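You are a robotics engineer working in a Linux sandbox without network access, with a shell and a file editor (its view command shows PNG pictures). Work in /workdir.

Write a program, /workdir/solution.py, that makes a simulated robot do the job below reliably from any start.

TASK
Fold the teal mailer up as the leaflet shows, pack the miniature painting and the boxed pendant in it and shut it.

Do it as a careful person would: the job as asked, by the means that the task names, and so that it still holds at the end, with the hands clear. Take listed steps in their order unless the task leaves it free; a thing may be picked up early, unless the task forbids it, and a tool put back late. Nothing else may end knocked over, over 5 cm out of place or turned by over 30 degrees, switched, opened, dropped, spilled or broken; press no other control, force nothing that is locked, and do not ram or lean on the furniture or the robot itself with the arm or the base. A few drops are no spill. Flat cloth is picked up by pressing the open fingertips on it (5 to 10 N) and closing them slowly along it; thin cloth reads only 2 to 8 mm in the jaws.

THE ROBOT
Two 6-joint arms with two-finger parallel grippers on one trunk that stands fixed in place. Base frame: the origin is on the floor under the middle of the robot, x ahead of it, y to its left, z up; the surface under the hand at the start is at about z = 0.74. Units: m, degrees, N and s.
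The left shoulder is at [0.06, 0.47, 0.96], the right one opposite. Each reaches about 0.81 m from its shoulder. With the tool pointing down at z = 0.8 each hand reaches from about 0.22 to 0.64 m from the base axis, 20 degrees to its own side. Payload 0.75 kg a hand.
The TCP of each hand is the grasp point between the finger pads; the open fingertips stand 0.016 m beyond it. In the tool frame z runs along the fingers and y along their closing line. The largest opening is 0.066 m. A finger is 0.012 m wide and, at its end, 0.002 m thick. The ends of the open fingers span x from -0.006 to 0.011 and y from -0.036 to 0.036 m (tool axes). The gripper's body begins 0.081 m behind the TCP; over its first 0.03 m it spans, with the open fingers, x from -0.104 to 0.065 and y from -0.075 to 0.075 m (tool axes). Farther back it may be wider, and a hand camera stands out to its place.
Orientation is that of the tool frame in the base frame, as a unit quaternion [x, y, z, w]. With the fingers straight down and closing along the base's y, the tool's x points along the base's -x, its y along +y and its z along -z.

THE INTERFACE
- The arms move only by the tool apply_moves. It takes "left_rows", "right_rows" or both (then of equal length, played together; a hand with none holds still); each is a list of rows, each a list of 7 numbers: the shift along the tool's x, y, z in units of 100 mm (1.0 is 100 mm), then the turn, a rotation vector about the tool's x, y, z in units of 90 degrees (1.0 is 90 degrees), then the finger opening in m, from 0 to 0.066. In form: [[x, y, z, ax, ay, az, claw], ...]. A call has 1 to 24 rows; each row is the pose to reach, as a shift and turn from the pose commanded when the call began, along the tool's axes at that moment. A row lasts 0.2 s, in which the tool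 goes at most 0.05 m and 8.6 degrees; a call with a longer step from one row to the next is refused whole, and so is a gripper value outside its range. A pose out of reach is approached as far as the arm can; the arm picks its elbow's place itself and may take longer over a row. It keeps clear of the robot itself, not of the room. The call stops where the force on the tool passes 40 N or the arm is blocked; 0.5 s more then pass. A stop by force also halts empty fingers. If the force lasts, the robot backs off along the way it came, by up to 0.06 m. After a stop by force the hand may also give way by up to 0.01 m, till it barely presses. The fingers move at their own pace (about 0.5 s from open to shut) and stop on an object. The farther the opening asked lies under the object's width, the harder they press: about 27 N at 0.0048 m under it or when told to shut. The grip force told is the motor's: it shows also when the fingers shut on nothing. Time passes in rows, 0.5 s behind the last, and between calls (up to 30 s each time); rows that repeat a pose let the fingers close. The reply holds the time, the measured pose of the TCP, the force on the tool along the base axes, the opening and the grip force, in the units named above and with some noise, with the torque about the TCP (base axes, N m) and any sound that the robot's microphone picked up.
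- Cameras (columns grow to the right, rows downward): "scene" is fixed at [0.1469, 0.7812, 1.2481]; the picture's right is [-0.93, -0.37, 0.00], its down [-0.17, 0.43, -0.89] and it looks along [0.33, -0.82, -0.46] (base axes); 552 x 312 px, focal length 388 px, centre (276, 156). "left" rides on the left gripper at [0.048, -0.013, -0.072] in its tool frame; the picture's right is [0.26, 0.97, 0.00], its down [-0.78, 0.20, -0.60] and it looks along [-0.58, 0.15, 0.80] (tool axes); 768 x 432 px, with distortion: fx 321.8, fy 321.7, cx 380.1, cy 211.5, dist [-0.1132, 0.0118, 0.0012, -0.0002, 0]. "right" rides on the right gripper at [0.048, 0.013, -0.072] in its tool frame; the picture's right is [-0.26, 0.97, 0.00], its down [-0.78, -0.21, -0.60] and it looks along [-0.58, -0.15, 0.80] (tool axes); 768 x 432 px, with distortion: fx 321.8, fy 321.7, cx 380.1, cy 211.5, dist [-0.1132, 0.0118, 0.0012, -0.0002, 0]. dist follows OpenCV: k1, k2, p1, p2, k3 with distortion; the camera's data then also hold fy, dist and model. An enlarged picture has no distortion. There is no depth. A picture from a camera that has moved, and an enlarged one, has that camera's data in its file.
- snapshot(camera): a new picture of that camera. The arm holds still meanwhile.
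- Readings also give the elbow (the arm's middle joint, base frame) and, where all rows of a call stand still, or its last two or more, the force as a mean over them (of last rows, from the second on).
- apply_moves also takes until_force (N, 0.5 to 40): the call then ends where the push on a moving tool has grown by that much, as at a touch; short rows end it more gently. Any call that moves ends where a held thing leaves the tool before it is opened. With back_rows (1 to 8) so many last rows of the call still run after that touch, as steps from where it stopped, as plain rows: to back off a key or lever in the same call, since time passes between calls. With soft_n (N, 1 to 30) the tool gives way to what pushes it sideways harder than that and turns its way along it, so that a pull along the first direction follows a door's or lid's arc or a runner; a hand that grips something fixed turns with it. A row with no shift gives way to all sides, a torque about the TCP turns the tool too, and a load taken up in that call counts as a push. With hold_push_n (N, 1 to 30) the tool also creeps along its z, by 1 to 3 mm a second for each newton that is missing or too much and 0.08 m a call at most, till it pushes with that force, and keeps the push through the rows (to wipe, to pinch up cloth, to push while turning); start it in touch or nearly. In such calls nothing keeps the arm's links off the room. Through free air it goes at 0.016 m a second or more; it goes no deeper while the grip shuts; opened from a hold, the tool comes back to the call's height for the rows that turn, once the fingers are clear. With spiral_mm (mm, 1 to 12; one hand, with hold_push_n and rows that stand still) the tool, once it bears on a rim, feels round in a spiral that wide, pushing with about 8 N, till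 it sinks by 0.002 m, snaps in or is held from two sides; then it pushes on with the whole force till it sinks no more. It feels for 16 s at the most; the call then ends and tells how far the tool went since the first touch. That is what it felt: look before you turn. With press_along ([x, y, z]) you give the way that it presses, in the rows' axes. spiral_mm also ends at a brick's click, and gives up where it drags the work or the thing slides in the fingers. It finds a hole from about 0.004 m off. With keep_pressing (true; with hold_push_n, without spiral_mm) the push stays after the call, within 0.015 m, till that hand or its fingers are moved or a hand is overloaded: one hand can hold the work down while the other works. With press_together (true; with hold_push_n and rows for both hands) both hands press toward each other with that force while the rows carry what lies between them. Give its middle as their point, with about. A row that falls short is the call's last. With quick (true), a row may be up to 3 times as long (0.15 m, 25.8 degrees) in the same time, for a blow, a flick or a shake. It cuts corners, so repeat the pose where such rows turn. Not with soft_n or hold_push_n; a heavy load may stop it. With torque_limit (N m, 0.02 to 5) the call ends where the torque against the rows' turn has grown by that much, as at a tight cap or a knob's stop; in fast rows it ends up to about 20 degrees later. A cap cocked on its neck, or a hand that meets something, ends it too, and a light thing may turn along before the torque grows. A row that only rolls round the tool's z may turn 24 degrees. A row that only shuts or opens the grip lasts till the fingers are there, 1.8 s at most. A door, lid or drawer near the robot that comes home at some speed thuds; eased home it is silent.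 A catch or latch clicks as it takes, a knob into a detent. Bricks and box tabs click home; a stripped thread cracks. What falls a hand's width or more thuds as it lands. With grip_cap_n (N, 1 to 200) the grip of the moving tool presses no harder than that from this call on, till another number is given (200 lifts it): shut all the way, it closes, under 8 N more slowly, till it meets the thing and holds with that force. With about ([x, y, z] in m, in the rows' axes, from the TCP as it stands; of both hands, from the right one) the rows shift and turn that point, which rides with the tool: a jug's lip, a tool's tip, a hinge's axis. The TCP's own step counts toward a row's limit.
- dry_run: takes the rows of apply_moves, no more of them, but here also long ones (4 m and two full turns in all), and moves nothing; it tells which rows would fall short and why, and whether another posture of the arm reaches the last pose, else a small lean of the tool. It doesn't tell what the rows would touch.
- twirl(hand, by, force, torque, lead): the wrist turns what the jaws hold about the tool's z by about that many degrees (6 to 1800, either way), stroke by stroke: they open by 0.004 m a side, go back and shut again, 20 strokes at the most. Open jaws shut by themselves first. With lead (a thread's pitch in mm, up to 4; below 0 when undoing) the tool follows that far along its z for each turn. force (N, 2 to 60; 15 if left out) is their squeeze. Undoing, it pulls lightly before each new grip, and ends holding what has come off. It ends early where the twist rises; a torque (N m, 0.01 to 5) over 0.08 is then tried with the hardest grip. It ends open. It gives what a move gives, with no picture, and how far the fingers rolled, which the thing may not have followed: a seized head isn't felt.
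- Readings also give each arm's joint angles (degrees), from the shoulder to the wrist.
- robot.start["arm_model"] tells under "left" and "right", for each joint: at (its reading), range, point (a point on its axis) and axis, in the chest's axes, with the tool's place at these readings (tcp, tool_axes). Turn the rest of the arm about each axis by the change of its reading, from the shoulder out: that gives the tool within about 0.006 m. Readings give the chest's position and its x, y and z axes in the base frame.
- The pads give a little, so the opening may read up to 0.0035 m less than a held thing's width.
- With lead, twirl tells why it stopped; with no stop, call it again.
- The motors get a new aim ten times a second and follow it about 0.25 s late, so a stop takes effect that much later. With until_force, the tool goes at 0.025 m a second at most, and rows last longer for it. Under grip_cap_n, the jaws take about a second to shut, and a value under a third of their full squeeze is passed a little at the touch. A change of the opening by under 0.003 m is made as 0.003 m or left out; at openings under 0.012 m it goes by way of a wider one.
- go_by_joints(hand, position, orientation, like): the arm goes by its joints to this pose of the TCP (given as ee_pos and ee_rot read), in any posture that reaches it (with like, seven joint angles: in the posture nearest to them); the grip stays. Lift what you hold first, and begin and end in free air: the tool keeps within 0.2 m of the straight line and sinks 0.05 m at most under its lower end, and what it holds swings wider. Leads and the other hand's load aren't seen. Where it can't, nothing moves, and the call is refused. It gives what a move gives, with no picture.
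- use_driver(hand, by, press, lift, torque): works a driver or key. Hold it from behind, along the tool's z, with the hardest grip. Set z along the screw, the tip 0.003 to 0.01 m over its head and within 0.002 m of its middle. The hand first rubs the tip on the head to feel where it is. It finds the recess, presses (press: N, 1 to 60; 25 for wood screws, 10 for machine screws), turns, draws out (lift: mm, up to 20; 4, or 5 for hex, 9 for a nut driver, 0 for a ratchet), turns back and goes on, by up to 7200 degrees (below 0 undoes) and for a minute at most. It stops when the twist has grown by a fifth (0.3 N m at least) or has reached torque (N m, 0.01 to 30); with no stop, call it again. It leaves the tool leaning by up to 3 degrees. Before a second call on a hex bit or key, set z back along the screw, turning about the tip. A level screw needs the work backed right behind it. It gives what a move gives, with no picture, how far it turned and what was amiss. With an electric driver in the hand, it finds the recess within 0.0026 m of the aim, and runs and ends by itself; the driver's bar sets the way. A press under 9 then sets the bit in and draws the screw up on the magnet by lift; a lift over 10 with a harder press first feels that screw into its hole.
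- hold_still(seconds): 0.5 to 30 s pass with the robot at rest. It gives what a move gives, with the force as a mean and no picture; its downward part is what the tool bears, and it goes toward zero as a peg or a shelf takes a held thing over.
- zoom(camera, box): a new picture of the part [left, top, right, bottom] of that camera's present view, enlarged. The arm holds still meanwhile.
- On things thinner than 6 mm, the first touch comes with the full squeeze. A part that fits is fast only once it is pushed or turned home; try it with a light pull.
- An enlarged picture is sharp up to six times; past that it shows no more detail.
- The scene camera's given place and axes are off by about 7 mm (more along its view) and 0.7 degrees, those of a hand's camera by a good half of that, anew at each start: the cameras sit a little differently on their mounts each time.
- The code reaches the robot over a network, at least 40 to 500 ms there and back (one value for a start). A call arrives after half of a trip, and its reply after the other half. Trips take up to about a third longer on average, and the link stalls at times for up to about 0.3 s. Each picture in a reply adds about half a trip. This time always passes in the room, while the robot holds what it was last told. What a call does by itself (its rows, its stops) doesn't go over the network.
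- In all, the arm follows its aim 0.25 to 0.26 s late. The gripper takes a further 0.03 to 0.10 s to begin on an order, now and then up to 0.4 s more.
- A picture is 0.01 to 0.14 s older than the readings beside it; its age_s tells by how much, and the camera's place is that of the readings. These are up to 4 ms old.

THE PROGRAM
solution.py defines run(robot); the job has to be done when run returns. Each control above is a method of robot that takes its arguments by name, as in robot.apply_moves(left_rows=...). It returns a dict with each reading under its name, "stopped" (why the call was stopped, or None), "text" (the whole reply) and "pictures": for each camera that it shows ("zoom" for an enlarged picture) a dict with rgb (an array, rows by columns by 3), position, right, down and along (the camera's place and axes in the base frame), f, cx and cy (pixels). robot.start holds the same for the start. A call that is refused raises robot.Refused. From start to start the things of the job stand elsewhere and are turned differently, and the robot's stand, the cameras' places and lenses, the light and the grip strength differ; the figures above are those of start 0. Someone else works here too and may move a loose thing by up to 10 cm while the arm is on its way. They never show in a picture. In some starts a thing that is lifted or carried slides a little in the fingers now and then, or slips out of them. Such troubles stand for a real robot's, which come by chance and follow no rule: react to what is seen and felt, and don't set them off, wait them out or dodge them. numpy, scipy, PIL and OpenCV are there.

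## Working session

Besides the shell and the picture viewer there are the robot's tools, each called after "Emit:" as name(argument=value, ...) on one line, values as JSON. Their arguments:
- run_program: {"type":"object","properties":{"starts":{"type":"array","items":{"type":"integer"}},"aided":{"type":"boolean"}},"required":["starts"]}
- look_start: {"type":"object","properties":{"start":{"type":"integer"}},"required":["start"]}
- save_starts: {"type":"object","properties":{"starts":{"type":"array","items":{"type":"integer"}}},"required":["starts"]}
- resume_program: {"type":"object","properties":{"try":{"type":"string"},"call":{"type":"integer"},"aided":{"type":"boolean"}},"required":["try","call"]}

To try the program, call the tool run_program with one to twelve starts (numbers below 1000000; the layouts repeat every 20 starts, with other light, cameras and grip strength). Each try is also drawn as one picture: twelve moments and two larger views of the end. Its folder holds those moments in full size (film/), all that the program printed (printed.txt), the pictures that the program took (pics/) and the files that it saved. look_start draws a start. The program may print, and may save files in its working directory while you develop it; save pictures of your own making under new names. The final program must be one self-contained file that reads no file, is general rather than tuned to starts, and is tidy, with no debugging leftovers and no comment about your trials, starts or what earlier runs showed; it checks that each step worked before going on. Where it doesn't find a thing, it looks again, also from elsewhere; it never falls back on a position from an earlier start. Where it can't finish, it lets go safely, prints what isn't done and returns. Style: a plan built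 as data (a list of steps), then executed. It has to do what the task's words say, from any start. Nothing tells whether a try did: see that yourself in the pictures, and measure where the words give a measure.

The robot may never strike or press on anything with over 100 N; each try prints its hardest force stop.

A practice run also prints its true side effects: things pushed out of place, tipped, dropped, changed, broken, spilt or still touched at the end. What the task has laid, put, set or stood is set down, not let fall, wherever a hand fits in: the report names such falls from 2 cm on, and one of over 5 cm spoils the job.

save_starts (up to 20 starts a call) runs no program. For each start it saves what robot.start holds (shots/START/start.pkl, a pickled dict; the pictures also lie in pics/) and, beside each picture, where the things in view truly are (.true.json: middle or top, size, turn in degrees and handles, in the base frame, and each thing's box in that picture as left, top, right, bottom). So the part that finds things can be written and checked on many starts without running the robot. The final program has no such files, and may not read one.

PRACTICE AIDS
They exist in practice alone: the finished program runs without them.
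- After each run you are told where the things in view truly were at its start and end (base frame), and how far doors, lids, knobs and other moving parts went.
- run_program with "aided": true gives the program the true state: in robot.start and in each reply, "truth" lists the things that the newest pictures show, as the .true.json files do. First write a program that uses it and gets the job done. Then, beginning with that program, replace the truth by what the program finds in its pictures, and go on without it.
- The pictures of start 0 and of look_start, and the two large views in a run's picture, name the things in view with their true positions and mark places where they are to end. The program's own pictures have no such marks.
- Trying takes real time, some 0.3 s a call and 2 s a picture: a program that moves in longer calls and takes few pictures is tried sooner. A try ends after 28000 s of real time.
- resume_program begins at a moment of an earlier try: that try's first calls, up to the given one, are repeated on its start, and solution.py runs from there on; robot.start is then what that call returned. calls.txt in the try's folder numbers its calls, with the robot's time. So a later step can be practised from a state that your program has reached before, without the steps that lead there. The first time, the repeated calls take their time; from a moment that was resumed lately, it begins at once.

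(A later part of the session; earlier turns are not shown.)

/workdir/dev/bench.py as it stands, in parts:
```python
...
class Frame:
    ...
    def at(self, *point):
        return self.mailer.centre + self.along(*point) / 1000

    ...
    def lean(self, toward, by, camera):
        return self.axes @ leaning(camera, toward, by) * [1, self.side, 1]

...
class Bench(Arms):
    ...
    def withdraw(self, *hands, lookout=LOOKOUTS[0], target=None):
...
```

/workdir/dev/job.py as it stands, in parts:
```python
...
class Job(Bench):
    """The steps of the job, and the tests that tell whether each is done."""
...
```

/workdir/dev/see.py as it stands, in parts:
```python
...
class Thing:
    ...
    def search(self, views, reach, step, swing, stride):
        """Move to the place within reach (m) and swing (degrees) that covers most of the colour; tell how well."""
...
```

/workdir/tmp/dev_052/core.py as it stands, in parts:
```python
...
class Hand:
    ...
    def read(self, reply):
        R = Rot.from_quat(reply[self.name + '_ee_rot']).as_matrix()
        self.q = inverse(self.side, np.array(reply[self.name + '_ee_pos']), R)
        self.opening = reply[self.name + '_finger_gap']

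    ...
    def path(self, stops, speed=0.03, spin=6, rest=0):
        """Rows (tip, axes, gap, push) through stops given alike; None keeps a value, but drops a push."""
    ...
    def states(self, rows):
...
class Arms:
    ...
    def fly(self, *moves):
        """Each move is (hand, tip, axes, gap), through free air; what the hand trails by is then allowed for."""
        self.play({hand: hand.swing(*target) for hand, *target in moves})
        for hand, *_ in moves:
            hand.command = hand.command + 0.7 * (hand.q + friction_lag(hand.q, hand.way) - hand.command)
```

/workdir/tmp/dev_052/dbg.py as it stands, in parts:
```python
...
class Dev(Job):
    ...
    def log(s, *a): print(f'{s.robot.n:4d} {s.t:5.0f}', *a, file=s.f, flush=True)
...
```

```bash
cd /workdir; cat > tmp/t23.py <<'E'
import re,sys,glob,numpy as np
runs=sum([sorted(glob.glob(f'runs/{p}*')) for p in sys.argv[1:]],[])
def rows(L,pat):
    for i,l in enumerate(L):
        if 'ACT' in l and pat in l:
            j=i+1; mv=[]
            while j<len(L) and not re.search('ACT|STEP',L[j]):
                m=re.search(r'mv  (\w) \[([^\]]*)\] e\[([^\]]*)\] g(\d+)( f\[([^\]]*)\])?(.*)',L[j]); j+=1
                if m: mv.append((m[1],np.array(m[2].split(),float),np.array(m[3].split(),float),int(m[4]),m[6] and np.array(m[6].split(),float),m[7]))
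            return mv
    return []
for r in runs:
    L=open(r+'/log.txt').read().split('\n'); o=f"{r[5:].replace('_start',':'):7s}"
    for pat,ax in (('crease the front',1),('crease the back',1),('crease the left',0),('crease the right',0)):
        mv=[m for m in rows(L,pat) if m[4] is not None and abs(m[4][ax])>4]
        o+=' | '+(mv[0][0]+' ' if mv else '')+' '.join(f'{m[2][ax]:+.1f}' for m in mv[:3])
    print(o)
E
python3 tmp/t23.py 052 050; cat tmp/t13.py | head -30
```

```text
052:12  | l -0.5 -1.1 -1.3 | r -0.0 -1.1 -1.5 | l +1.1 +1.4 +1.9 | r +0.0 +0.6 +0.9
052:15  | l -0.7 -0.6 -1.0 | r -0.4 -1.3 -1.7 | l +2.5 +2.8 +3.1 | r -0.1 -0.1 +0.4
052:16  | r +0.4 +0.4 +0.1 | l -0.2 -0.9 -1.0 | l -0.7 -0.5 +0.2 | r +1.5 +1.4 +1.3
052:18  | r +0.3 +0.2 -0.1 | l -0.5 -0.6 -1.2 | l +2.6 +2.9 +3.0 | r +4.9 -0.3 -0.5
052:19  | l +0.4 +0.6 +0.4 | r +0.1 -1.1 -0.8 | l -0.7 -0.6 -0.4 | r +7.1 +1.4 +2.0
052:22  | r -0.3 -0.2 -0.7 | l -0.1 -0.1 -1.0 |  | 
052:23  | l +0.3 -0.2 -0.1 | r -0.9 -2.4 -3.0 | l +1.4 +1.6 +1.2 | r +3.6 -0.1 +0.0
052:25  | l +0.4 +0.4 -0.2 | r -0.4 -0.9 -1.7 | l -0.2 -0.0 -0.2 | r +4.5 +1.3 +2.0
052:28  | l +1.3 +1.4 +1.3 | r -1.0 -1.4 -1.5 | l +3.8 -0.4 -0.2 | r +1.2 +1.2 +1.0
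052:30  | r +0.4 +0.3 -0.3 | l -0.5 -1.0 -1.3 | l +4.7 +0.9 +0.5 | r +1.1 +1.3 +2.0
052:37  | r +1.0 +1.2 +1.2 | l -0.8 -1.3 -1.1 | l +9.0 +0.6 +0.6 | 
052:7   | l +0.8 +0.7 +0.5 | r +0.1 -0.1 -0.6 | l +0.0 +0.4 +0.4 | r +1.6 +1.6 +2.2
050:1   | l -0.5 -0.9 -1.3 | r +0.1 -0.5 -0.3 |  | r +6.8 +1.6 +2.4
050:10  | r -0.2 -0.3 -0.6 | l -0.7 -1.5 -1.7 |  | 
050:11  | r +1.6 +1.4 +1.1 | l -0.5 -1.5 -1.5 |  | r +0.3 +0.2 +0.3
050:14  | l -0.0 -0.3 -0.4 | r +1.7 +1.2 +0.5 | l +1.7 -0.6 -0.7 | r +6.1 +1.3 +1.9
050:2   | r +0.9 +0.5 +0.7 | l +0.1 -0.8 -1.0 | l +6.1 +2.4 +2.7 | 
050:3   | l +0.9 +0.7 +0.8 | r +0.5 -0.3 -1.0 |  | 
050:5   | l +0.0 +0.2 -0.2 | r +0.4 -0.4 -0.6 | l +2.7 -1.3 -1.2 | 
050:8   | l -0.4 -0.5 -1.0 | r -0.1 -2.4 -2.7 |  | 
exec(open('/workdir/dev/off.py').read())
ims=[]
for a in sys.argv[1:]:
    name,n=a.split(':'); R=Run(name); e=R.entry(int(n)); V=R.setup(e); M=R.J.mailer; R.J.read_mailer(V)
    print(a,{short(k):round(M[k]) for k in M.names[1:] if abs(M[k])>2})
    for v in V: ims.append(overlay(M,v))
sheet(ims,2,640)
```

```bash
cd /workdir; cat dev/off.py; python3 tmp/t13.py 052_start37:441 052_start30:327 052_start37:330
```

```text
# offline replay of logged looks:  exec(open('/workdir/dev/off.py').read()); R=Run('048_start6')
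exec(open('/workdir/dev/vt.py').read()); exec(open('/workdir/dev/bench.py').read())
import json,os
def short(n): return ''.join(w[0] for w in n.split())
class Run:
    def __init__(s,name):
        s.d=d=f'/workdir/runs/{name}'; s.name=name; s.log=pickle.load(open(d+'/views.pkl','rb'))
        S=pickle.load(open(max(glob.glob(d+'/state*.pkl'),key=os.path.getmtime),'rb'))
        calls=[int(l.split()[0]) for l in open(d+'/calls.txt') if l.split()[3] in('snapshot','zoom')]
        pics=sorted((p for p in glob.glob(d+'/pics/*.png') if not os.path.basename(p).startswith('000')),key=lambda p:int(os.path.basename(p).split('_')[0]))
        s.pic=dict(zip(calls,pics)); s.trim={a:h['trim'] for a,h in S['hands'].items()}; s.trim[0]=S['plain']['scene_trim']; s.S=S
        J=s.J=Bench.__new__(Bench); J.mailer=Thing('mailer',teal,3,mailer_parts(),cut=True)
        J.items={i.name:i for i in(Item('miniature painting',purple,51,76,17),Item('boxed pendant',pink,52,52,18))}
        J.hands={a:Hand(a) for a in HAND_OF}
        for h in J.hands.values(): h.box=Frame(J.mailer,h.side)
    def view(s,v):
        p=s.pic[v['n']]; P=json.load(open(p[:-3]+'json')); P['rgb']=cv2.imread(p)[...,::-1].copy(); return View(P,s.trim[v['side']],H(v['side'],v['q']))
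    def entry(s,n): return [e for e in s.log if e['n']==n][-1]
    def setup(s,e):
        J=s.J; V=[s.view(v) for v in e['views']]
        if e['kind']=='mailer': J.mailer.state[:]=e['before']; J.doubts=dict(e['doubts']); J.loose=set(e['loose'])
        else:
            J.mailer.state[:]=[x for x in s.log if x['kind']=='mailer' and x['n']<=e['n']][-1]['after']; J.items[e['thing']].state[:]=e['before']
        return V
    def truth(s,e):
        M=s.J.mailer
        for n in M.names[1:]:
            if n in e['truth']: M.bend([n],e['truth'][n]['now'])
052_start37:441 {'fw': 87, 'bw': 83, 'l': 4, 'lfe': 99, 'lbe': 95, 'lwt': 8, 'liw': 8, 'rfe': 94, 'rbe': 95}
052_start30:327 {'fw': 77, 'bw': 74, 'l': 5, 'lfe': -7, 'rfe': 2, 'rbe': 94}
052_start37:330 {'fw': 72, 'bw': 73, 'l': 4, 'lfe': 30, 'lbe': 94, 'rfe': 95, 'rbe': 95}
```

View /workdir/tmp/m.png

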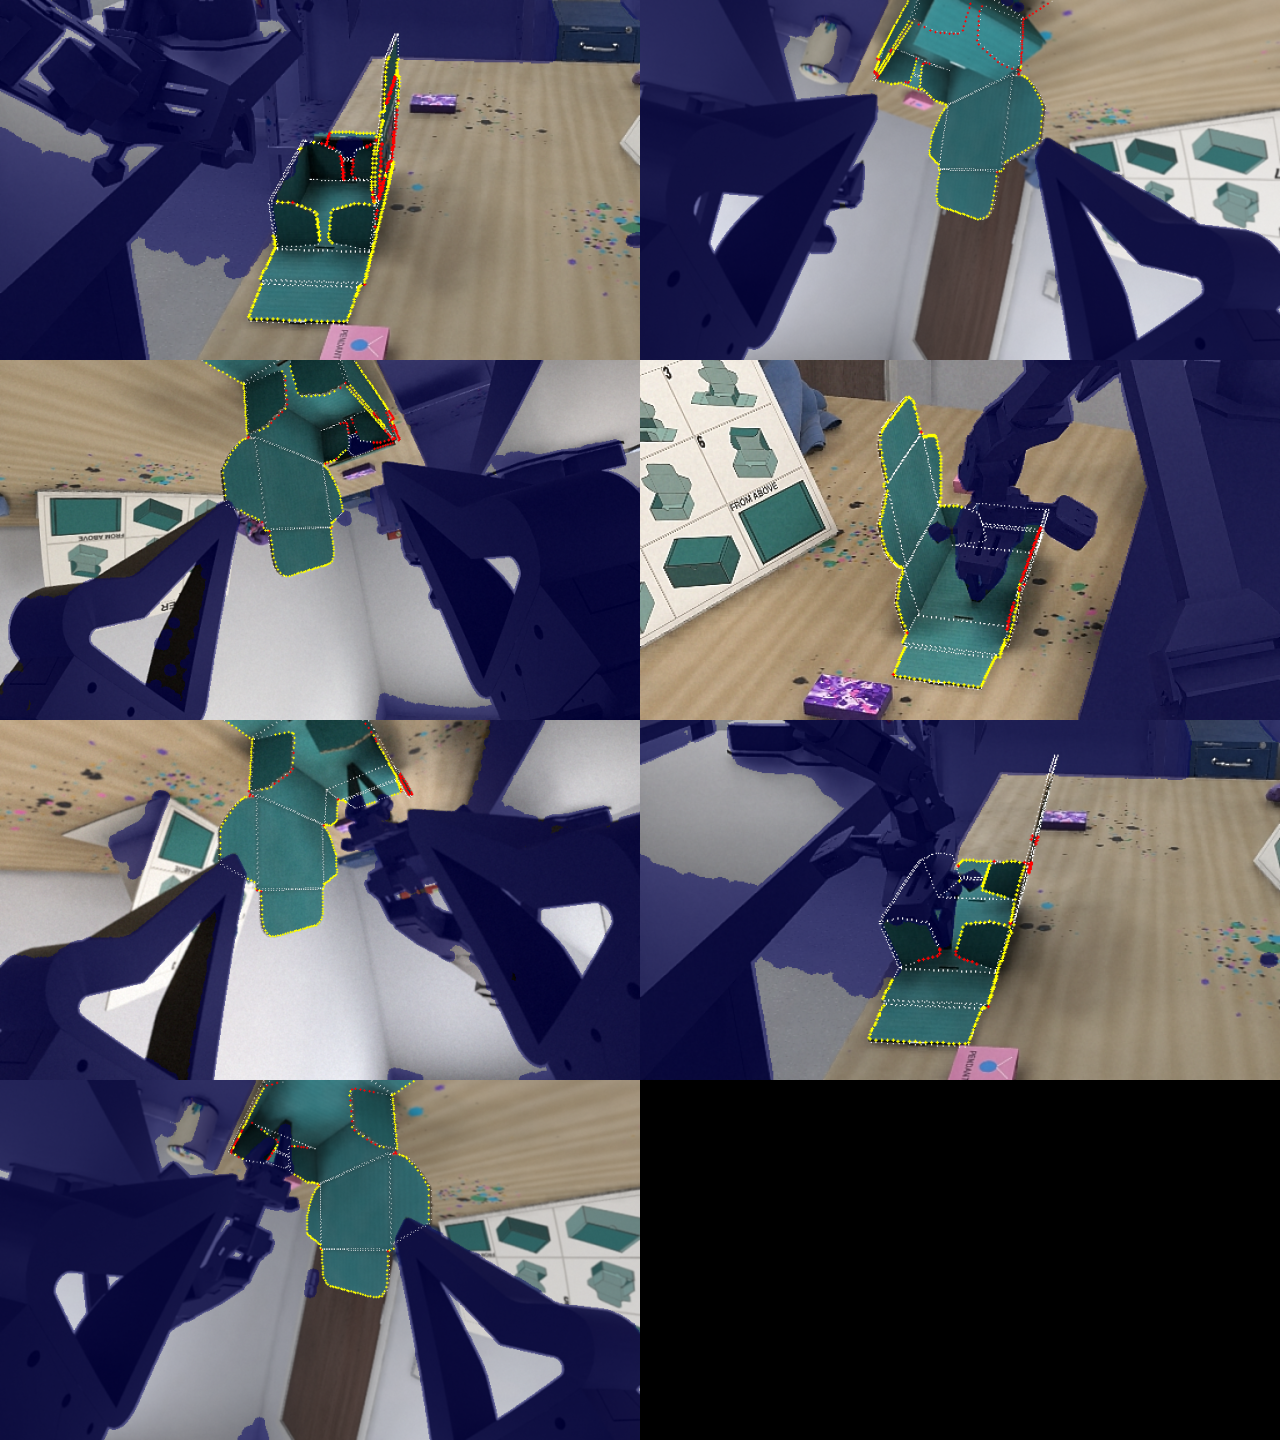

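```bash
cd /workdir; grep -B1 "STEP .* crease the right side" runs/052_start30/log.txt runs/052_start12/log.txt | grep LOOK | cut -c1-120; n=$(grep -B1 "STEP .* crease the right side" runs/052_start30/log.txt | grep LOOK | awk '{print $1}'); python3 tmp/t13.py 052_start37:408 052_start30:$n
```

```text
runs/052_start30/log.txt- 506   954 LOOK True ['293/303', '233/243'] [364.7  -5.1 -85.2] rwt=9 riw=10 off [ 7.7  0.9 -0.
runs/052_start12/log.txt- 414   847 LOOK True ['214/220', '256/267'] [360.6   3.1 -89.4] rwt=7 riw=8 off [-6.4 -0.9 -0.4
052_start37:408 {'fw': 87, 'bw': 83, 'l': 4, 'lfe': 99, 'lbe': 95, 'lwt': 8, 'liw': 9, 'rfe': 94, 'rbe': 96}
052_start30:506 {'fw': 88, 'bw': 89, 'l': 2, 'lfe': 89, 'lbe': 89, 'low': 90, 'lwt': 92, 'liw': 87, 'rfe': 97, 'rbe': 95, 'rwt': 9, 'riw': 10}
```

View /workdir/tmp/m.png

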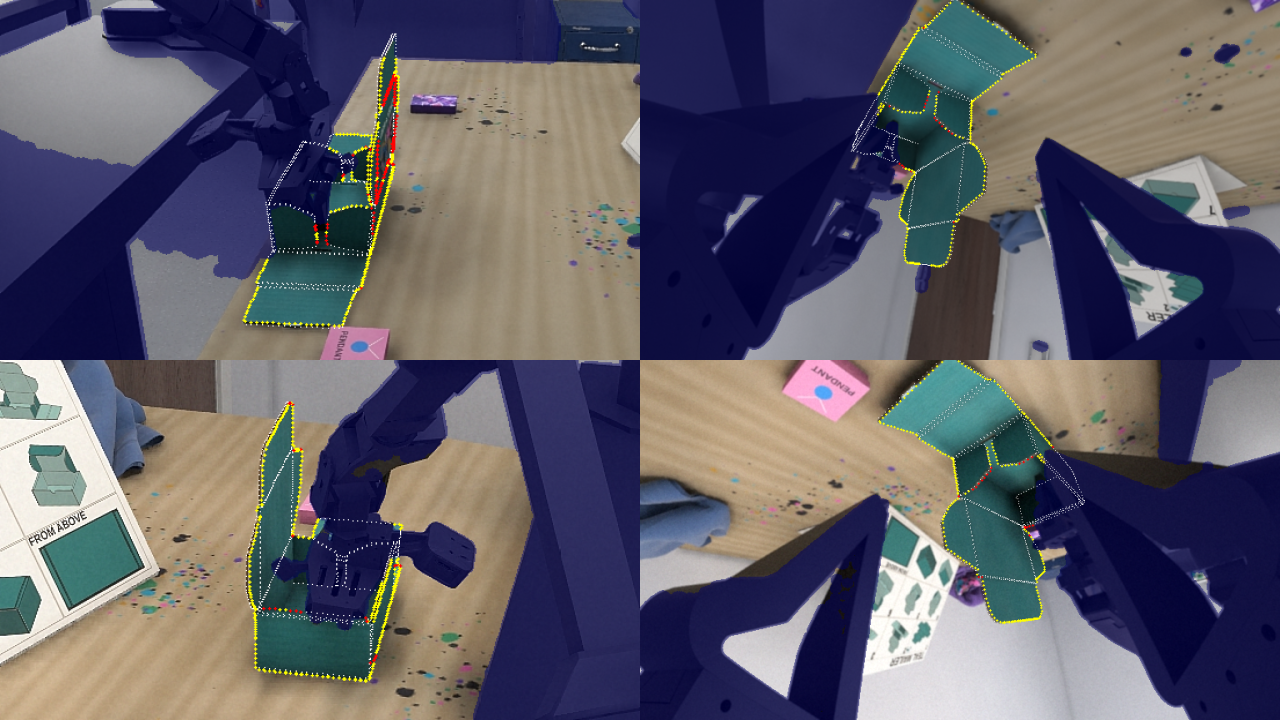

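```bash
cd /workdir; cat > tmp/t24.py <<'E'
import re,sys,glob,numpy as np
runs=sum([sorted(glob.glob(f'runs/{p}*')) for p in sys.argv[1:]],[])
for r in runs:
    L=open(r+'/log.txt').read().split('\n')
    for i,l in enumerate(L):
        if 'ACT crease the back' in l:
            j=i+1; cur={}; o=''; n=0
            while j<len(L) and not re.search('ACT|STEP',L[j]):
                m=re.search(r'mv  (\w) \[([^\]]*)\] e\[([^\]]*)\] g(\d+)( f\[([^\]]*)\])? \[([^\]]*)\](.*)',L[j]); j+=1
                if not m: continue
                cur.update({k:int(v) for k,v in re.findall(r'(\w+)=(-?\d+)',m[8])})
                if m[6] and float(m[6].split()[1])<-5:
                    e=[float(x) for x in m[3].split()]; h=m[1]; pose=m[7]
                    o+=f" | {e[0]:+.0f},{e[1]:+.0f},{e[2]:+.0f} {cur.get('bw',0)}/{cur.get('l',0)}/{cur.get(h+'lw',0)}"
            print(f"{r[5:].replace('_start',':'):7s}",h,f'{pose:12s}',o,'=>',cur.get('bw'),cur.get('l'))
E
python3 tmp/t24.py 052 050
```

```text
052:12  r 365 -4 -89    | -1,-0,+2 0/0/0 | +1,-1,-0 4/4/4 | +1,-2,-0 9/9/6 | +1,-2,+0 13/12/9 | +1,-2,+0 18/14/9 | +1,-3,+0 23/14/9 => 6 -2
052:15  r 359 4 -93     | -2,-0,+1 0/0/0 | -1,-1,+2 5/5/3 | -1,-2,+2 10/10/6 | -1,-2,+1 13/12/8 | -1,-3,+2 18/15/8 | -1,-2,+1 23/15/8 => 6 -2
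052:16  l 359 -4 -91    | -3,-0,+1 0/0/0 | -2,-1,-2 4/3/3 | -2,-1,-1 9/8/6 | -1,-1,-1 12/12/8 | -1,-2,+0 18/14/8 | -1,-2,+1 23/14/8 => 6 -2
052:18  l 361 -5 -89    | -1,-0,+4 0/0/0 | +0,-1,-2 4/3/3 | -0,-1,-0 9/9/6 | -0,-2,+1 13/13/9 | -0,-2,+0 18/13/9 | -22,-22,-1 2/13/9 => 2 13
052:19  r 361 3 -91     | -2,+0,+1 0/0/0 | -0,-1,-2 4/4/3 | +0,-1,-2 9/8/5 | +0,-1,-1 13/12/8 | -0,-2,-0 18/13/8 | +0,-3,+1 24/13/8 => 6 -2
052:22  l 341 44 -66    | -0,-0,+1 0/0/0 | -0,-0,-0 5/4/3 | -1,-1,+1 10/9/6 | -1,-1,-1 13/12/8 | -17,-29,-2 13/12/8 | -14,-24,-2 13/12/8 => 13 12
052:22  l 341 44 -66    | -1,-0,+1 0/0/0 | -0,-1,+1 5/5/3 | -0,-1,+0 9/9/6 | -1,-2,-0 13/13/9 | -14,-25,-1 13/13/9 | -12,-24,-3 13/13/9 => 13 13
052:22  l 342 45 -66    | -1,-1,+1 0/0/0 | -0,-1,-0 6/2/2 | -0,-1,-0 10/7/5 | -0,-1,-1 14/11/7 | -17,-29,-3 14/11/7 | -13,-23,-2 14/11/7 => 14 11
052:22  l 342 45 -66    | -1,-1,+1 0/0/0 | -0,-1,+1 6/3/2 | -0,-1,-0 10/7/5 | -1,-1,-0 14/11/8 | -14,-24,-1 14/11/8 | -13,-23,-1 14/11/8 => 14 11
052:22  l 342 45 -66    | +1,-1,+1 0/0/0 | +1,-1,-0 6/2/2 | +0,-1,-0 11/7/5 | +1,-2,-0 14/11/7 | -12,-23,-0 14/11/7 | -12,-22,-2 14/11/7 => 14 11
052:23  r 363 -11 -88   | -1,-1,+2 0/0/0 | +0,-2,+2 5/4/3 | +0,-3,+2 10/9/6 | +0,-4,+3 14/13/9 | +0,-4,+1 19/13/9 | -28,-28,+0 4/13/9 => 4 13
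052:25  r 358 -33 -106  | -0,-0,+1 0/0/0 | -0,-1,+2 5/4/3 | +0,-2,+2 10/9/7 | -0,-2,+1 14/12/9 | -0,-2,+2 19/12/9 | -10,-14,+1 3/-2/9 => 3 -2
052:28  r 360 -4 -89    | -2,-1,+2 0/0/0 | -1,-1,+1 5/4/3 | -1,-2,+0 9/9/6 | -1,-2,+0 13/13/9 | -1,-3,+1 18/15/9 | -1,-3,+2 23/15/9 => 6 -2
052:30  l 337 29 -66    | +1,-0,+1 0/0/0 | +1,-1,+1 5/4/4 | +1,-1,+1 9/9/7 | +1,-2,-0 13/12/9 | +1,-2,+0 18/14/11 | +1,-2,-0 23/14/11 => 6 -2
052:37  l 359 11 -90    | -2,-1,+1 0/0/0 | -2,-1,+4 5/5/3 | -2,-1,+0 9/9/6 | -2,-1,+1 13/12/8 | -2,-2,+2 18/12/8 | -2,-2,+2 24/12/8 => 6 -2
052:7   r 367 -1 -95    | -3,+0,+1 0/0/0 | -3,-0,+2 5/4/3 | -3,-1,+1 10/8/6 | -3,-2,+2 14/13/8 | -3,-2,+2 19/13/8 | -3,-2,+3 24/13/8 => 6 -2
050:1   r 358 4 -88     | -2,+0,+3 0/0/0 | -1,-0,-0 4/4/3 | -0,-0,-2 9/8/6 | -1,-1,-1 12/12/8 | -1,-2,+1 18/15/8 | -1,-2,+1 22/15/8 => 6 15
050:10  l 339 30 -69    | +1,-1,+2 0/0/0 | +2,-2,+0 4/4/7 | +2,-2,+0 9/8/7 | +2,-2,-1 12/12/10 | -18,-31,-1 12/12/10 | -14,-26,-1 12/12/10 => 12 12
050:10  l 339 30 -69    | -2,+0,+2 0/0/0 | -2,-0,+2 5/4/3 | -2,-0,+2 10/9/6 | -2,-1,+1 13/12/9 | -2,-1,+1 18/12/9 | -17,-24,-1 3/12/9 => 3 12
050:11  l 356 1 -88     | -3,-0,+4 0/0/0 | -1,-2,+0 4/4/3 | -1,-2,+0 9/8/6 | -1,-2,+1 13/12/8 | -1,-3,+1 18/14/8 | -1,-3,+2 23/14/8 => 6 -2
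050:14  r 358 5 -87     | -3,+2,+3 0/0/0 | -4,+1,+2 5/4/3 | -3,+0,+2 10/9/5 | -3,+0,+2 14/12/7 | -3,-0,+2 19/12/7 | -3,+0,+1 24/12/7 => 6 -2
050:2   l 346 42 -68    | +0,+0,+3 0/0/0 | +0,-1,+1 4/4/3 | +0,-1,+0 9/9/7 | +0,-1,+0 13/12/9 | +0,-1,+0 18/12/9 | -15,-25,-1 18/12/9 => 18 12
050:2   l 346 43 -67    | -0,-0,+3 0/0/0 | +0,-1,+2 7/2/2 | +1,-1,+2 12/7/5 | +1,-1,+1 15/10/5 | +0,-1,+0 19/12/5 | +0,-2,+1 24/12/5 => 8 12
050:3   r 363 -4 -87    | -3,+0,+2 0/0/0 | -2,-0,+1 4/4/3 | -2,-1,+1 9/9/6 | -2,-2,+2 13/13/8 | -2,-2,+1 18/13/8 | -2,-2,+1 23/13/8 => 6 -2
050:5   r 353 3 -109    | -0,+0,+2 0/0/0 | +1,-0,-0 4/4/3 | +1,-1,-1 9/9/6 | +1,-1,-1 12/12/9 | +1,-1,-1 17/14/11 | +1,-1,-1 22/14/11 => 5 -2
050:8   r 360 0 -90     | -3,-0,+2 0/0/0 | -1,-2,-2 4/3/2 | -1,-3,-0 10/9/5 | -1,-4,+1 13/13/8 | -1,-3,-0 18/13/8 | -1,-3,+0 23/13/8 => 6 -2
```

```bash
cd /workdir; awk '/ACT pack the boxed/{f=1} f' runs/052_start18/log.txt | grep -v " mv " | head -24 | cut -c1-220; cat tmp/t19.py; python3 tmp/t19.py 052_start7 052_start28 052_start16 052_start18 052_start19 052_start23 052_start25
```

```text
 596  1137 ACT pack the boxed pendant
 600  1145 ITEM boxed pendant True ['104/104', '0/0'] [ 459.9 -390.1   89.9] (array([ 463., -391.,  749.]), -90.0, 0)
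 603  1147 ITEM boxed pendant True ['80/80', '0/0'] [ 513.7 -376.1   90.3] (array([ 531., -373.,  749.]), -90.0, 0)
 603  1147 TROUBLE pack the boxed pendant: the boxed pendant has been moved
 611  1160 LOOK True ['66/67', '270/282', '258/280'] [363.5  -3.8 -90.4]  off [-3.5  0.2  0.6] llw 100/95 rlw 100/96
 612  1160 ITEM boxed pendant False ['0/0'] [ 513.7 -376.1   90.3] (array([ 531., -373.,  749.]), -90.0, 0)
 616  1168 ITEM boxed pendant True ['0/0', '102/105'] [ 532.3 -373.5   89.8] (array([ 531., -373.,  749.]), -90.0, 0)
 618  1176 ACT pack the boxed pendant
 621  1181 ITEM boxed pendant True ['72/72', '0/0'] [ 528.3 -371.8   90.3] (array([ 531., -373.,  749.]), -90.0, 0)
 624  1183 ITEM boxed pendant True ['101/104', '0/0'] [ 529.6 -371.7   90.2] (array([ 531., -373.,  749.]), -90.0, 0)
 637  1203 LOOK True ['66/67', '273/284', '260/280'] [363.5  -3.8 -90.4]  off [-3.5  0.2  0.6] llw 100/95 rlw 100/96
 638  1203 ITEM boxed pendant False ['0/0'] [ 450. -260.   90.] (array([ 454., -263.,  749.]), -90.0, 0)
 642  1211 ITEM boxed pendant True ['0/0', '100/104'] [ 451.7 -262.2   90.2] (array([ 454., -263.,  749.]), -90.0, 0)
 644  1218 ACT pack the boxed pendant
 648  1226 ITEM boxed pendant True ['104/104', '0/0'] [ 450.4 -262.4   90. ] (array([ 454., -263.,  749.]), -90.0, 0)
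 651  1228 ITEM boxed pendant True ['104/104', '0/0'] [ 450.5 -262.3   90.1] (array([ 454., -263.,  749.]), -90.0, 0)
 658  1237 LOOK True ['68/68', '270/280'] [363.9  -5.2 -90.3]  off [-3.1 -1.2  0.7] llw 102/95 rlw 98/96
 666  1248 ITEM boxed pendant True ['101/103'] [367.3 -33.3 -89.6] (array([371., -34., 752.]), -90.0, 0)
 672  1256 LOOK True ['62/63', '272/283', '259/281'] [362.2  -7.8 -88.5]  off [-3.8  0.2  0.5] llw 99/95 rlw 99/95
 672  1256 STEP 30 pack the boxed pendant True x3 [366 -8 -89] bw=90 fw=90 lbe=89 lfe=89 liw=89 llw=95 low=90 lwt=91 rbe=89 rfe=89 riw=89 rlw=95 row=90 rwt=91
 672  1256 ACT bend the tuck flap
 690  1290 LOOK True ['69/71', '266/277', '247/271'] [363.7  -8.4 -89.5] l=-1 tf=47 off [-3.3 -0.4  0.5] llw 98/95 rlw 100/95
 690  1290 STEP 31 bend the tuck flap True x1 [367 -8 -90] bw=90 fw=90 lbe=89 lfe=89 liw=89 llw=95 low=90 lwt=91 l=2 rbe=89 rfe=89 riw=89 rlw=95 row=90 rwt=91 tf=47
 690  1290 ACT shut the lid
import pickle,numpy as np,sys
for s in sys.argv[1:]:
    L=pickle.load(open(f'/workdir/runs/{s}/views.pkl','rb')); o=''
    for e in L:
        if e['kind']=='item' and len(e['views'])==1 and e['views'][0]['side']:
            T=e['truth']; m=T['teal mailer']; a=np.radians(m['yaw']); R=np.array([[np.cos(a),np.sin(a)],[-np.sin(a),np.cos(a)]])
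            o+=f" |{e['n']}"
            for n in ('miniature painting','boxed pendant'):
                p=R@(np.array(T[n]['centre'][:2])-m['centre'][:2])*1000
                if abs(p[0])<90: o+=f" {n[0]}({p[0]:.0f},{p[1]:.0f},{(T[n]['yaw']-m['yaw']+45)%90-45:.0f})"
    print(s,o[:200])
052_start7  |533 m(-30,-1,1) |561 m(-47,5,-2) b(28,3,-1)
052_start28  |562 m(-30,2,1) |590 m(-49,9,-7) b(27,3,-1)
052_start16  |559 m(-29,2,1) |606 m(-50,9,-6) b(27,2,-1)
052_start18  |583 m(-27,1,1) |666 m(-40,5,-1) b(26,5,-1)
052_start19  |570 m(-28,2,2) |598 m(-40,5,0) b(26,4,-2)
052_start23  |587 m(-28,-1,2) |621 m(-38,1,0) b(27,-1,-1)
052_start25  |580 m(-29,5,1) |608 m(-40,11,-2) b(28,2,-1)
```

```bash
cd /workdir; cat dev/e24.py; cat tmp/ed.py
```

```text
def run(robot):
    b=Bot(robot,DQ6); h='right'; H=np.array([0,-51.4,1.5]); ax=[-1,0,0]
    upd(b)
    if __name__!='sol': b.go('left',F=[0,0,0]); b.go('left',M(-35,40,60)); b.go(h,M(80,-60,100))
    b.free('right',M(150,-60,170),T(0,0,0)); hold(b,'left',(-55,10),T(170,36,290))
    upd(b); print(b.angles())
    pu=np.array([.3,-.95,0]); n=np.array([0,-1.,0]); F=6
    E=np.array([60,-110.3,0]); R=T(270,6,0); b.fin[h]=int(np.sign(R[:,1]@V(*n)))
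    b.free(h,M(*(E+5*n+[0,0,20])),R,g=.066)
    b.free(h,M(*(E+5*n+[0,0,5]))); b.go(h,M(*(E+5*n+[0,0,-1])),v=.003)
    duo(b,h,[(M(*(E+[0,0,-1])),None,None,V(*(-F*pu)))])
    def pr():
        a=ang(b,'front wall'); t=inv(b.tip(h)); return a,f"a{a:.1f} z{t[2]:.1f} ov{1.5+1.5*cs(a)[0]+59*cs(a)[1]-t[2]:.1f} y{t[1]:.1f} f{(rz(YAW).T@b.last[h+'_force'])[1]:.0f} |"
    s=pr()[1]; top=0
    def P(a): return M(*about(E+[0,0,-1],H,ax,a)),None,None,V(*(-np.interp(a,[0,20,40],[F,F,5])*pu))
    for a in range(7,50,7):
        duo(b,h,[P(a)],v=.004); a,t=pr(); s+=t
        if a<top+1 and a>0: print(s); return
        top=a
    print(s); chk(b,'lift',1)
    duo(b,h,[(M(60,-118,14),)],v=.004); print('set',b.angles()); upd(b)
    R=T(0,0,0); b.free(h,M(68,-118,8),R)
    def Q(a,f=3): return M(*about([68,-51.4-np.interp(a,[60,100],[40,42]),0],H,ax,a)),None,np.interp(a,[80,100],[.066,.03]),V(0,f*cs(a)[1],0)
    b.via(h,[(M(68,-106,8),),(M(68,-92,16),),(M(68,-80,26),None,None,V(0,3,0))],v=.005); print('in',b.angles()); prev=50
    def lagF():
        e=(b.cmd[h]-b.q(h))*KP; return f"{ang(b,'front wall'):.0f}:{e[0]:.2f},{e[1]:.1f},{e[2]:.1f}"
    for top,dwell in((90,0),(90,10),(120,0),(150,0),(165,0)):
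        s=''
        for a in list(np.arange(prev,top-5,15))+[top]:
            b.via(h,[Q(a)],v=.005); s+=' '+lagF()
        if dwell: b.keep(robot.hold_still(seconds=dwell))
        print(top,s); prev=max(30,top*.4)
        b.via(h,[Q(a,0) for a in np.linspace(top,prev,2+int((top-prev)/10))[1:]],v=.01); s=b.angles(); t=b.aim(h)[0]
        b.go(h,t+V(0,-.008,0),v=.012); print('back',s,'->',ang(b,'front wall')); chk(b,top,top==165); upd(b)
    b.look(h); b.look()
def sub(f, a, b, n=1):
    s=open(f).read(); assert s.count(a)>=1, (f,a); assert n==0 or s.count(a)==n, (f,a,s.count(a)); open(f,'w').write(s.replace(a,b))
def rep(f, start, end, new):
    s=open(f).read(); i=s.index(start); j=s.index(end,i+1); open(f,'w').write(s[:i]+new+s[j:])
S,B,J,C,D='dev/see.py','dev/bench.py','dev/job.py','dev/core.py','dev/dbg.py'
```

```bash
cd /workdir; cat > tmp/probe.py <<'E'
def run(robot):
    job=Job(robot); job.mailer.state[:3]=0.355,0,-np.pi/2
    for hand in job.hands.values():
        job.withdraw(*job.hands.values())
        box=hand.box; R=box.lean(-20,44,-79)
        job.fly((hand,box.at(165,-70,70),R,0.0))
        out=''
        for y in (-76,-82,-88,-94,-100,-110):
            rows=hand.rows(hand.states(hand.path([(box.at(165,y-9,46),),(box.at(120,y,9),)],1)))
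            t=robot.dry_run(**{hand.name+'_rows':rows})['text']
            out+=f' {y}:{len(t)}'; last=t
            if y==-76: print(t[:150])
        print(hand.name,out,last[:200])
E
cat dev/core.py dev/see.py dev/bench.py dev/job.py tmp/probe.py > solution.py
```

```text
(no output)
```

Emit:
run_program(starts=[37])

```text
start 37: the program ran to its end; ended at 22 s after 17 calls; force stops 0; side effects: none; picture: runs/053_start37/film.png
truly, at the start (base frame, m): teal mailer middle [0.462, 0.16, 0.741], turned -57.0 degrees; miniature painting middle [0.513, 0.411, 0.748], turned -79.0 degrees; teal mailer inside top [0.465, 0.162, 0.743], turned -57.0 degrees; boxed pendant middle [0.481, -0.19, 0.749], turned -57.0 degrees; teal mailer left inner wall middle [0.361, 0.313, 0.741], turned to -0.0 degrees (shut 90.0, open 0.0); teal mailer left wall top middle [0.379, 0.286, 0.741], turned to -0.0 degrees (shut 90.0, open 0.0); teal mailer left back ear middle [0.469, 0.294, 0.741], turned to 0.0 degrees (shut 90.0, open 0.0); teal mailer left outer wall middle [0.397, 0.259, 0.741], turned to -0.0 degrees (shut 90.0, open 0.0); teal mailer left lid wing middle [0.541, 0.331, 0.741], turned to 0.0 degrees (shut 90.0, open 0.0); teal mailer left front ear middle [0.336, 0.206, 0.741], turned to -0.0 degrees (shut 90.0, open 0.0); teal mailer right front ear middle [0.454, 0.027, 0.741], turned to -0.0 degrees (shut 90.0, open 0.0); teal mailer front wall middle [0.394, 0.116, 0.741], turned to 0.0 degrees (shut 90.0, open 0.0); teal mailer back wall middle [0.529, 0.205, 0.741], turned to -0.0 degrees (shut 90.0, open 0.0); teal mailer lid middle [0.596, 0.249, 0.741], turned to -0.0 degrees (shut 90.0, open 0.0); teal mailer right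 outer wall middle [0.526, 0.062, 0.741], turned to -0.0 degrees (shut 90.0, open 0.0); teal mailer tuck flap middle [0.659, 0.29, 0.741], turned to -0.0 degrees (shut 90.0, open 0.0)
truly, at the end (base frame, m): teal mailer middle [0.462, 0.16, 0.741], turned -57.0 degrees; miniature painting middle [0.513, 0.411, 0.748], turned -79.0 degrees; teal mailer inside top [0.465, 0.162, 0.743], turned -57.0 degrees; boxed pendant middle [0.481, -0.19, 0.749], turned -57.0 degrees; teal mailer left front ear middle [0.336, 0.206, 0.741], turned to -0.0 degrees (shut 90.0, open 0.0); teal mailer left outer wall middle [0.397, 0.259, 0.741], turned to -0.0 degrees (shut 90.0, open 0.0); teal mailer left wall top middle [0.379, 0.286, 0.741], turned to -0.0 degrees (shut 90.0, open 0.0); teal mailer left inner wall middle [0.361, 0.313, 0.741], turned to -0.0 degrees (shut 90.0, open 0.0); teal mailer front wall middle [0.394, 0.116, 0.741], turned to 0.0 degrees (shut 90.0, open 0.0); teal mailer left back ear middle [0.469, 0.294, 0.741], turned to 0.0 degrees (shut 90.0, open 0.0); teal mailer right front ear middle [0.454, 0.027, 0.741], turned to -0.0 degrees (shut 90.0, open 0.0); teal mailer back wall middle [0.529, 0.205, 0.741], turned to -0.0 degrees (shut 90.0, open 0.0); teal mailer left lid wing middle [0.541, 0.331, 0.741], turned to 0.0 degrees (shut 90.0, open 0.0); teal mailer right outer wall middle [0.526, 0.062, 0.741], turned to -0.0 degrees (shut 90.0, open 0.0); teal mailer lid middle [0.596, 0.249, 0.741], turned to -0.0 degrees (shut 90.0, open 0.0); teal mailer right inner wall middle [0.562, 0.008, 0.741], turned to -0.0 degrees (shut 90.0, open 0.0)
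truly, parts that move: teal mailer left inner wall turns from 90 (shut) to 0 (open) degrees: -0 at the start, -0 to -0 on the way, -0 at the end; teal mailer left wall top turns from 90 (shut) to 0 (open) degrees: -0 at the start, -0 to -0 on the way, -0 at the end; teal mailer left back ear turns from 90 (shut) to 0 (open) degrees: 0 at the start, 0 to 0 on the way, 0 at the end; teal mailer left outer wall turns from 90 (shut) to 0 (open) degrees: -0 at the start, -0 to -0 on the way, -0 at the end; teal mailer left lid wing turns from 90 (shut) to 0 (open) degrees: 0 at the start, 0 to 0 on the way, 0 at the end; teal mailer left front ear turns from 90 (shut) to 0 (open) degrees: -0 at the start, -0 to -0 on the way, -0 at the end; teal mailer right front ear turns from 90 (shut) to 0 (open) degrees: -0 at the start, -0 to -0 on the way, -0 at the end; teal mailer front wall turns from 90 (shut) to 0 (open) degrees: 0 at the start, 0 to 0 on the way, 0 at the end
every row is in reach
left  -76:21 -82:21 -88:162 -94:162 -100:245 -110:245 left hand would fall short: row 1, 2 (row 1: the arm would meet the robot's body; short by 0.004 m and 0.0 degrees; no clear posture reaches the last pose from here; it does with the tool turned by [-
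every row is in reach
right  -76:21 -82:21 -88:163 -94:163 -100:242 -110:245 right hand would fall short: row 1, 2 (row 1: the arm would meet the robot's body; short by 0.004 m and 0.0 degrees; no clear posture reaches the last pose from here; it does with the tool turned by [
```

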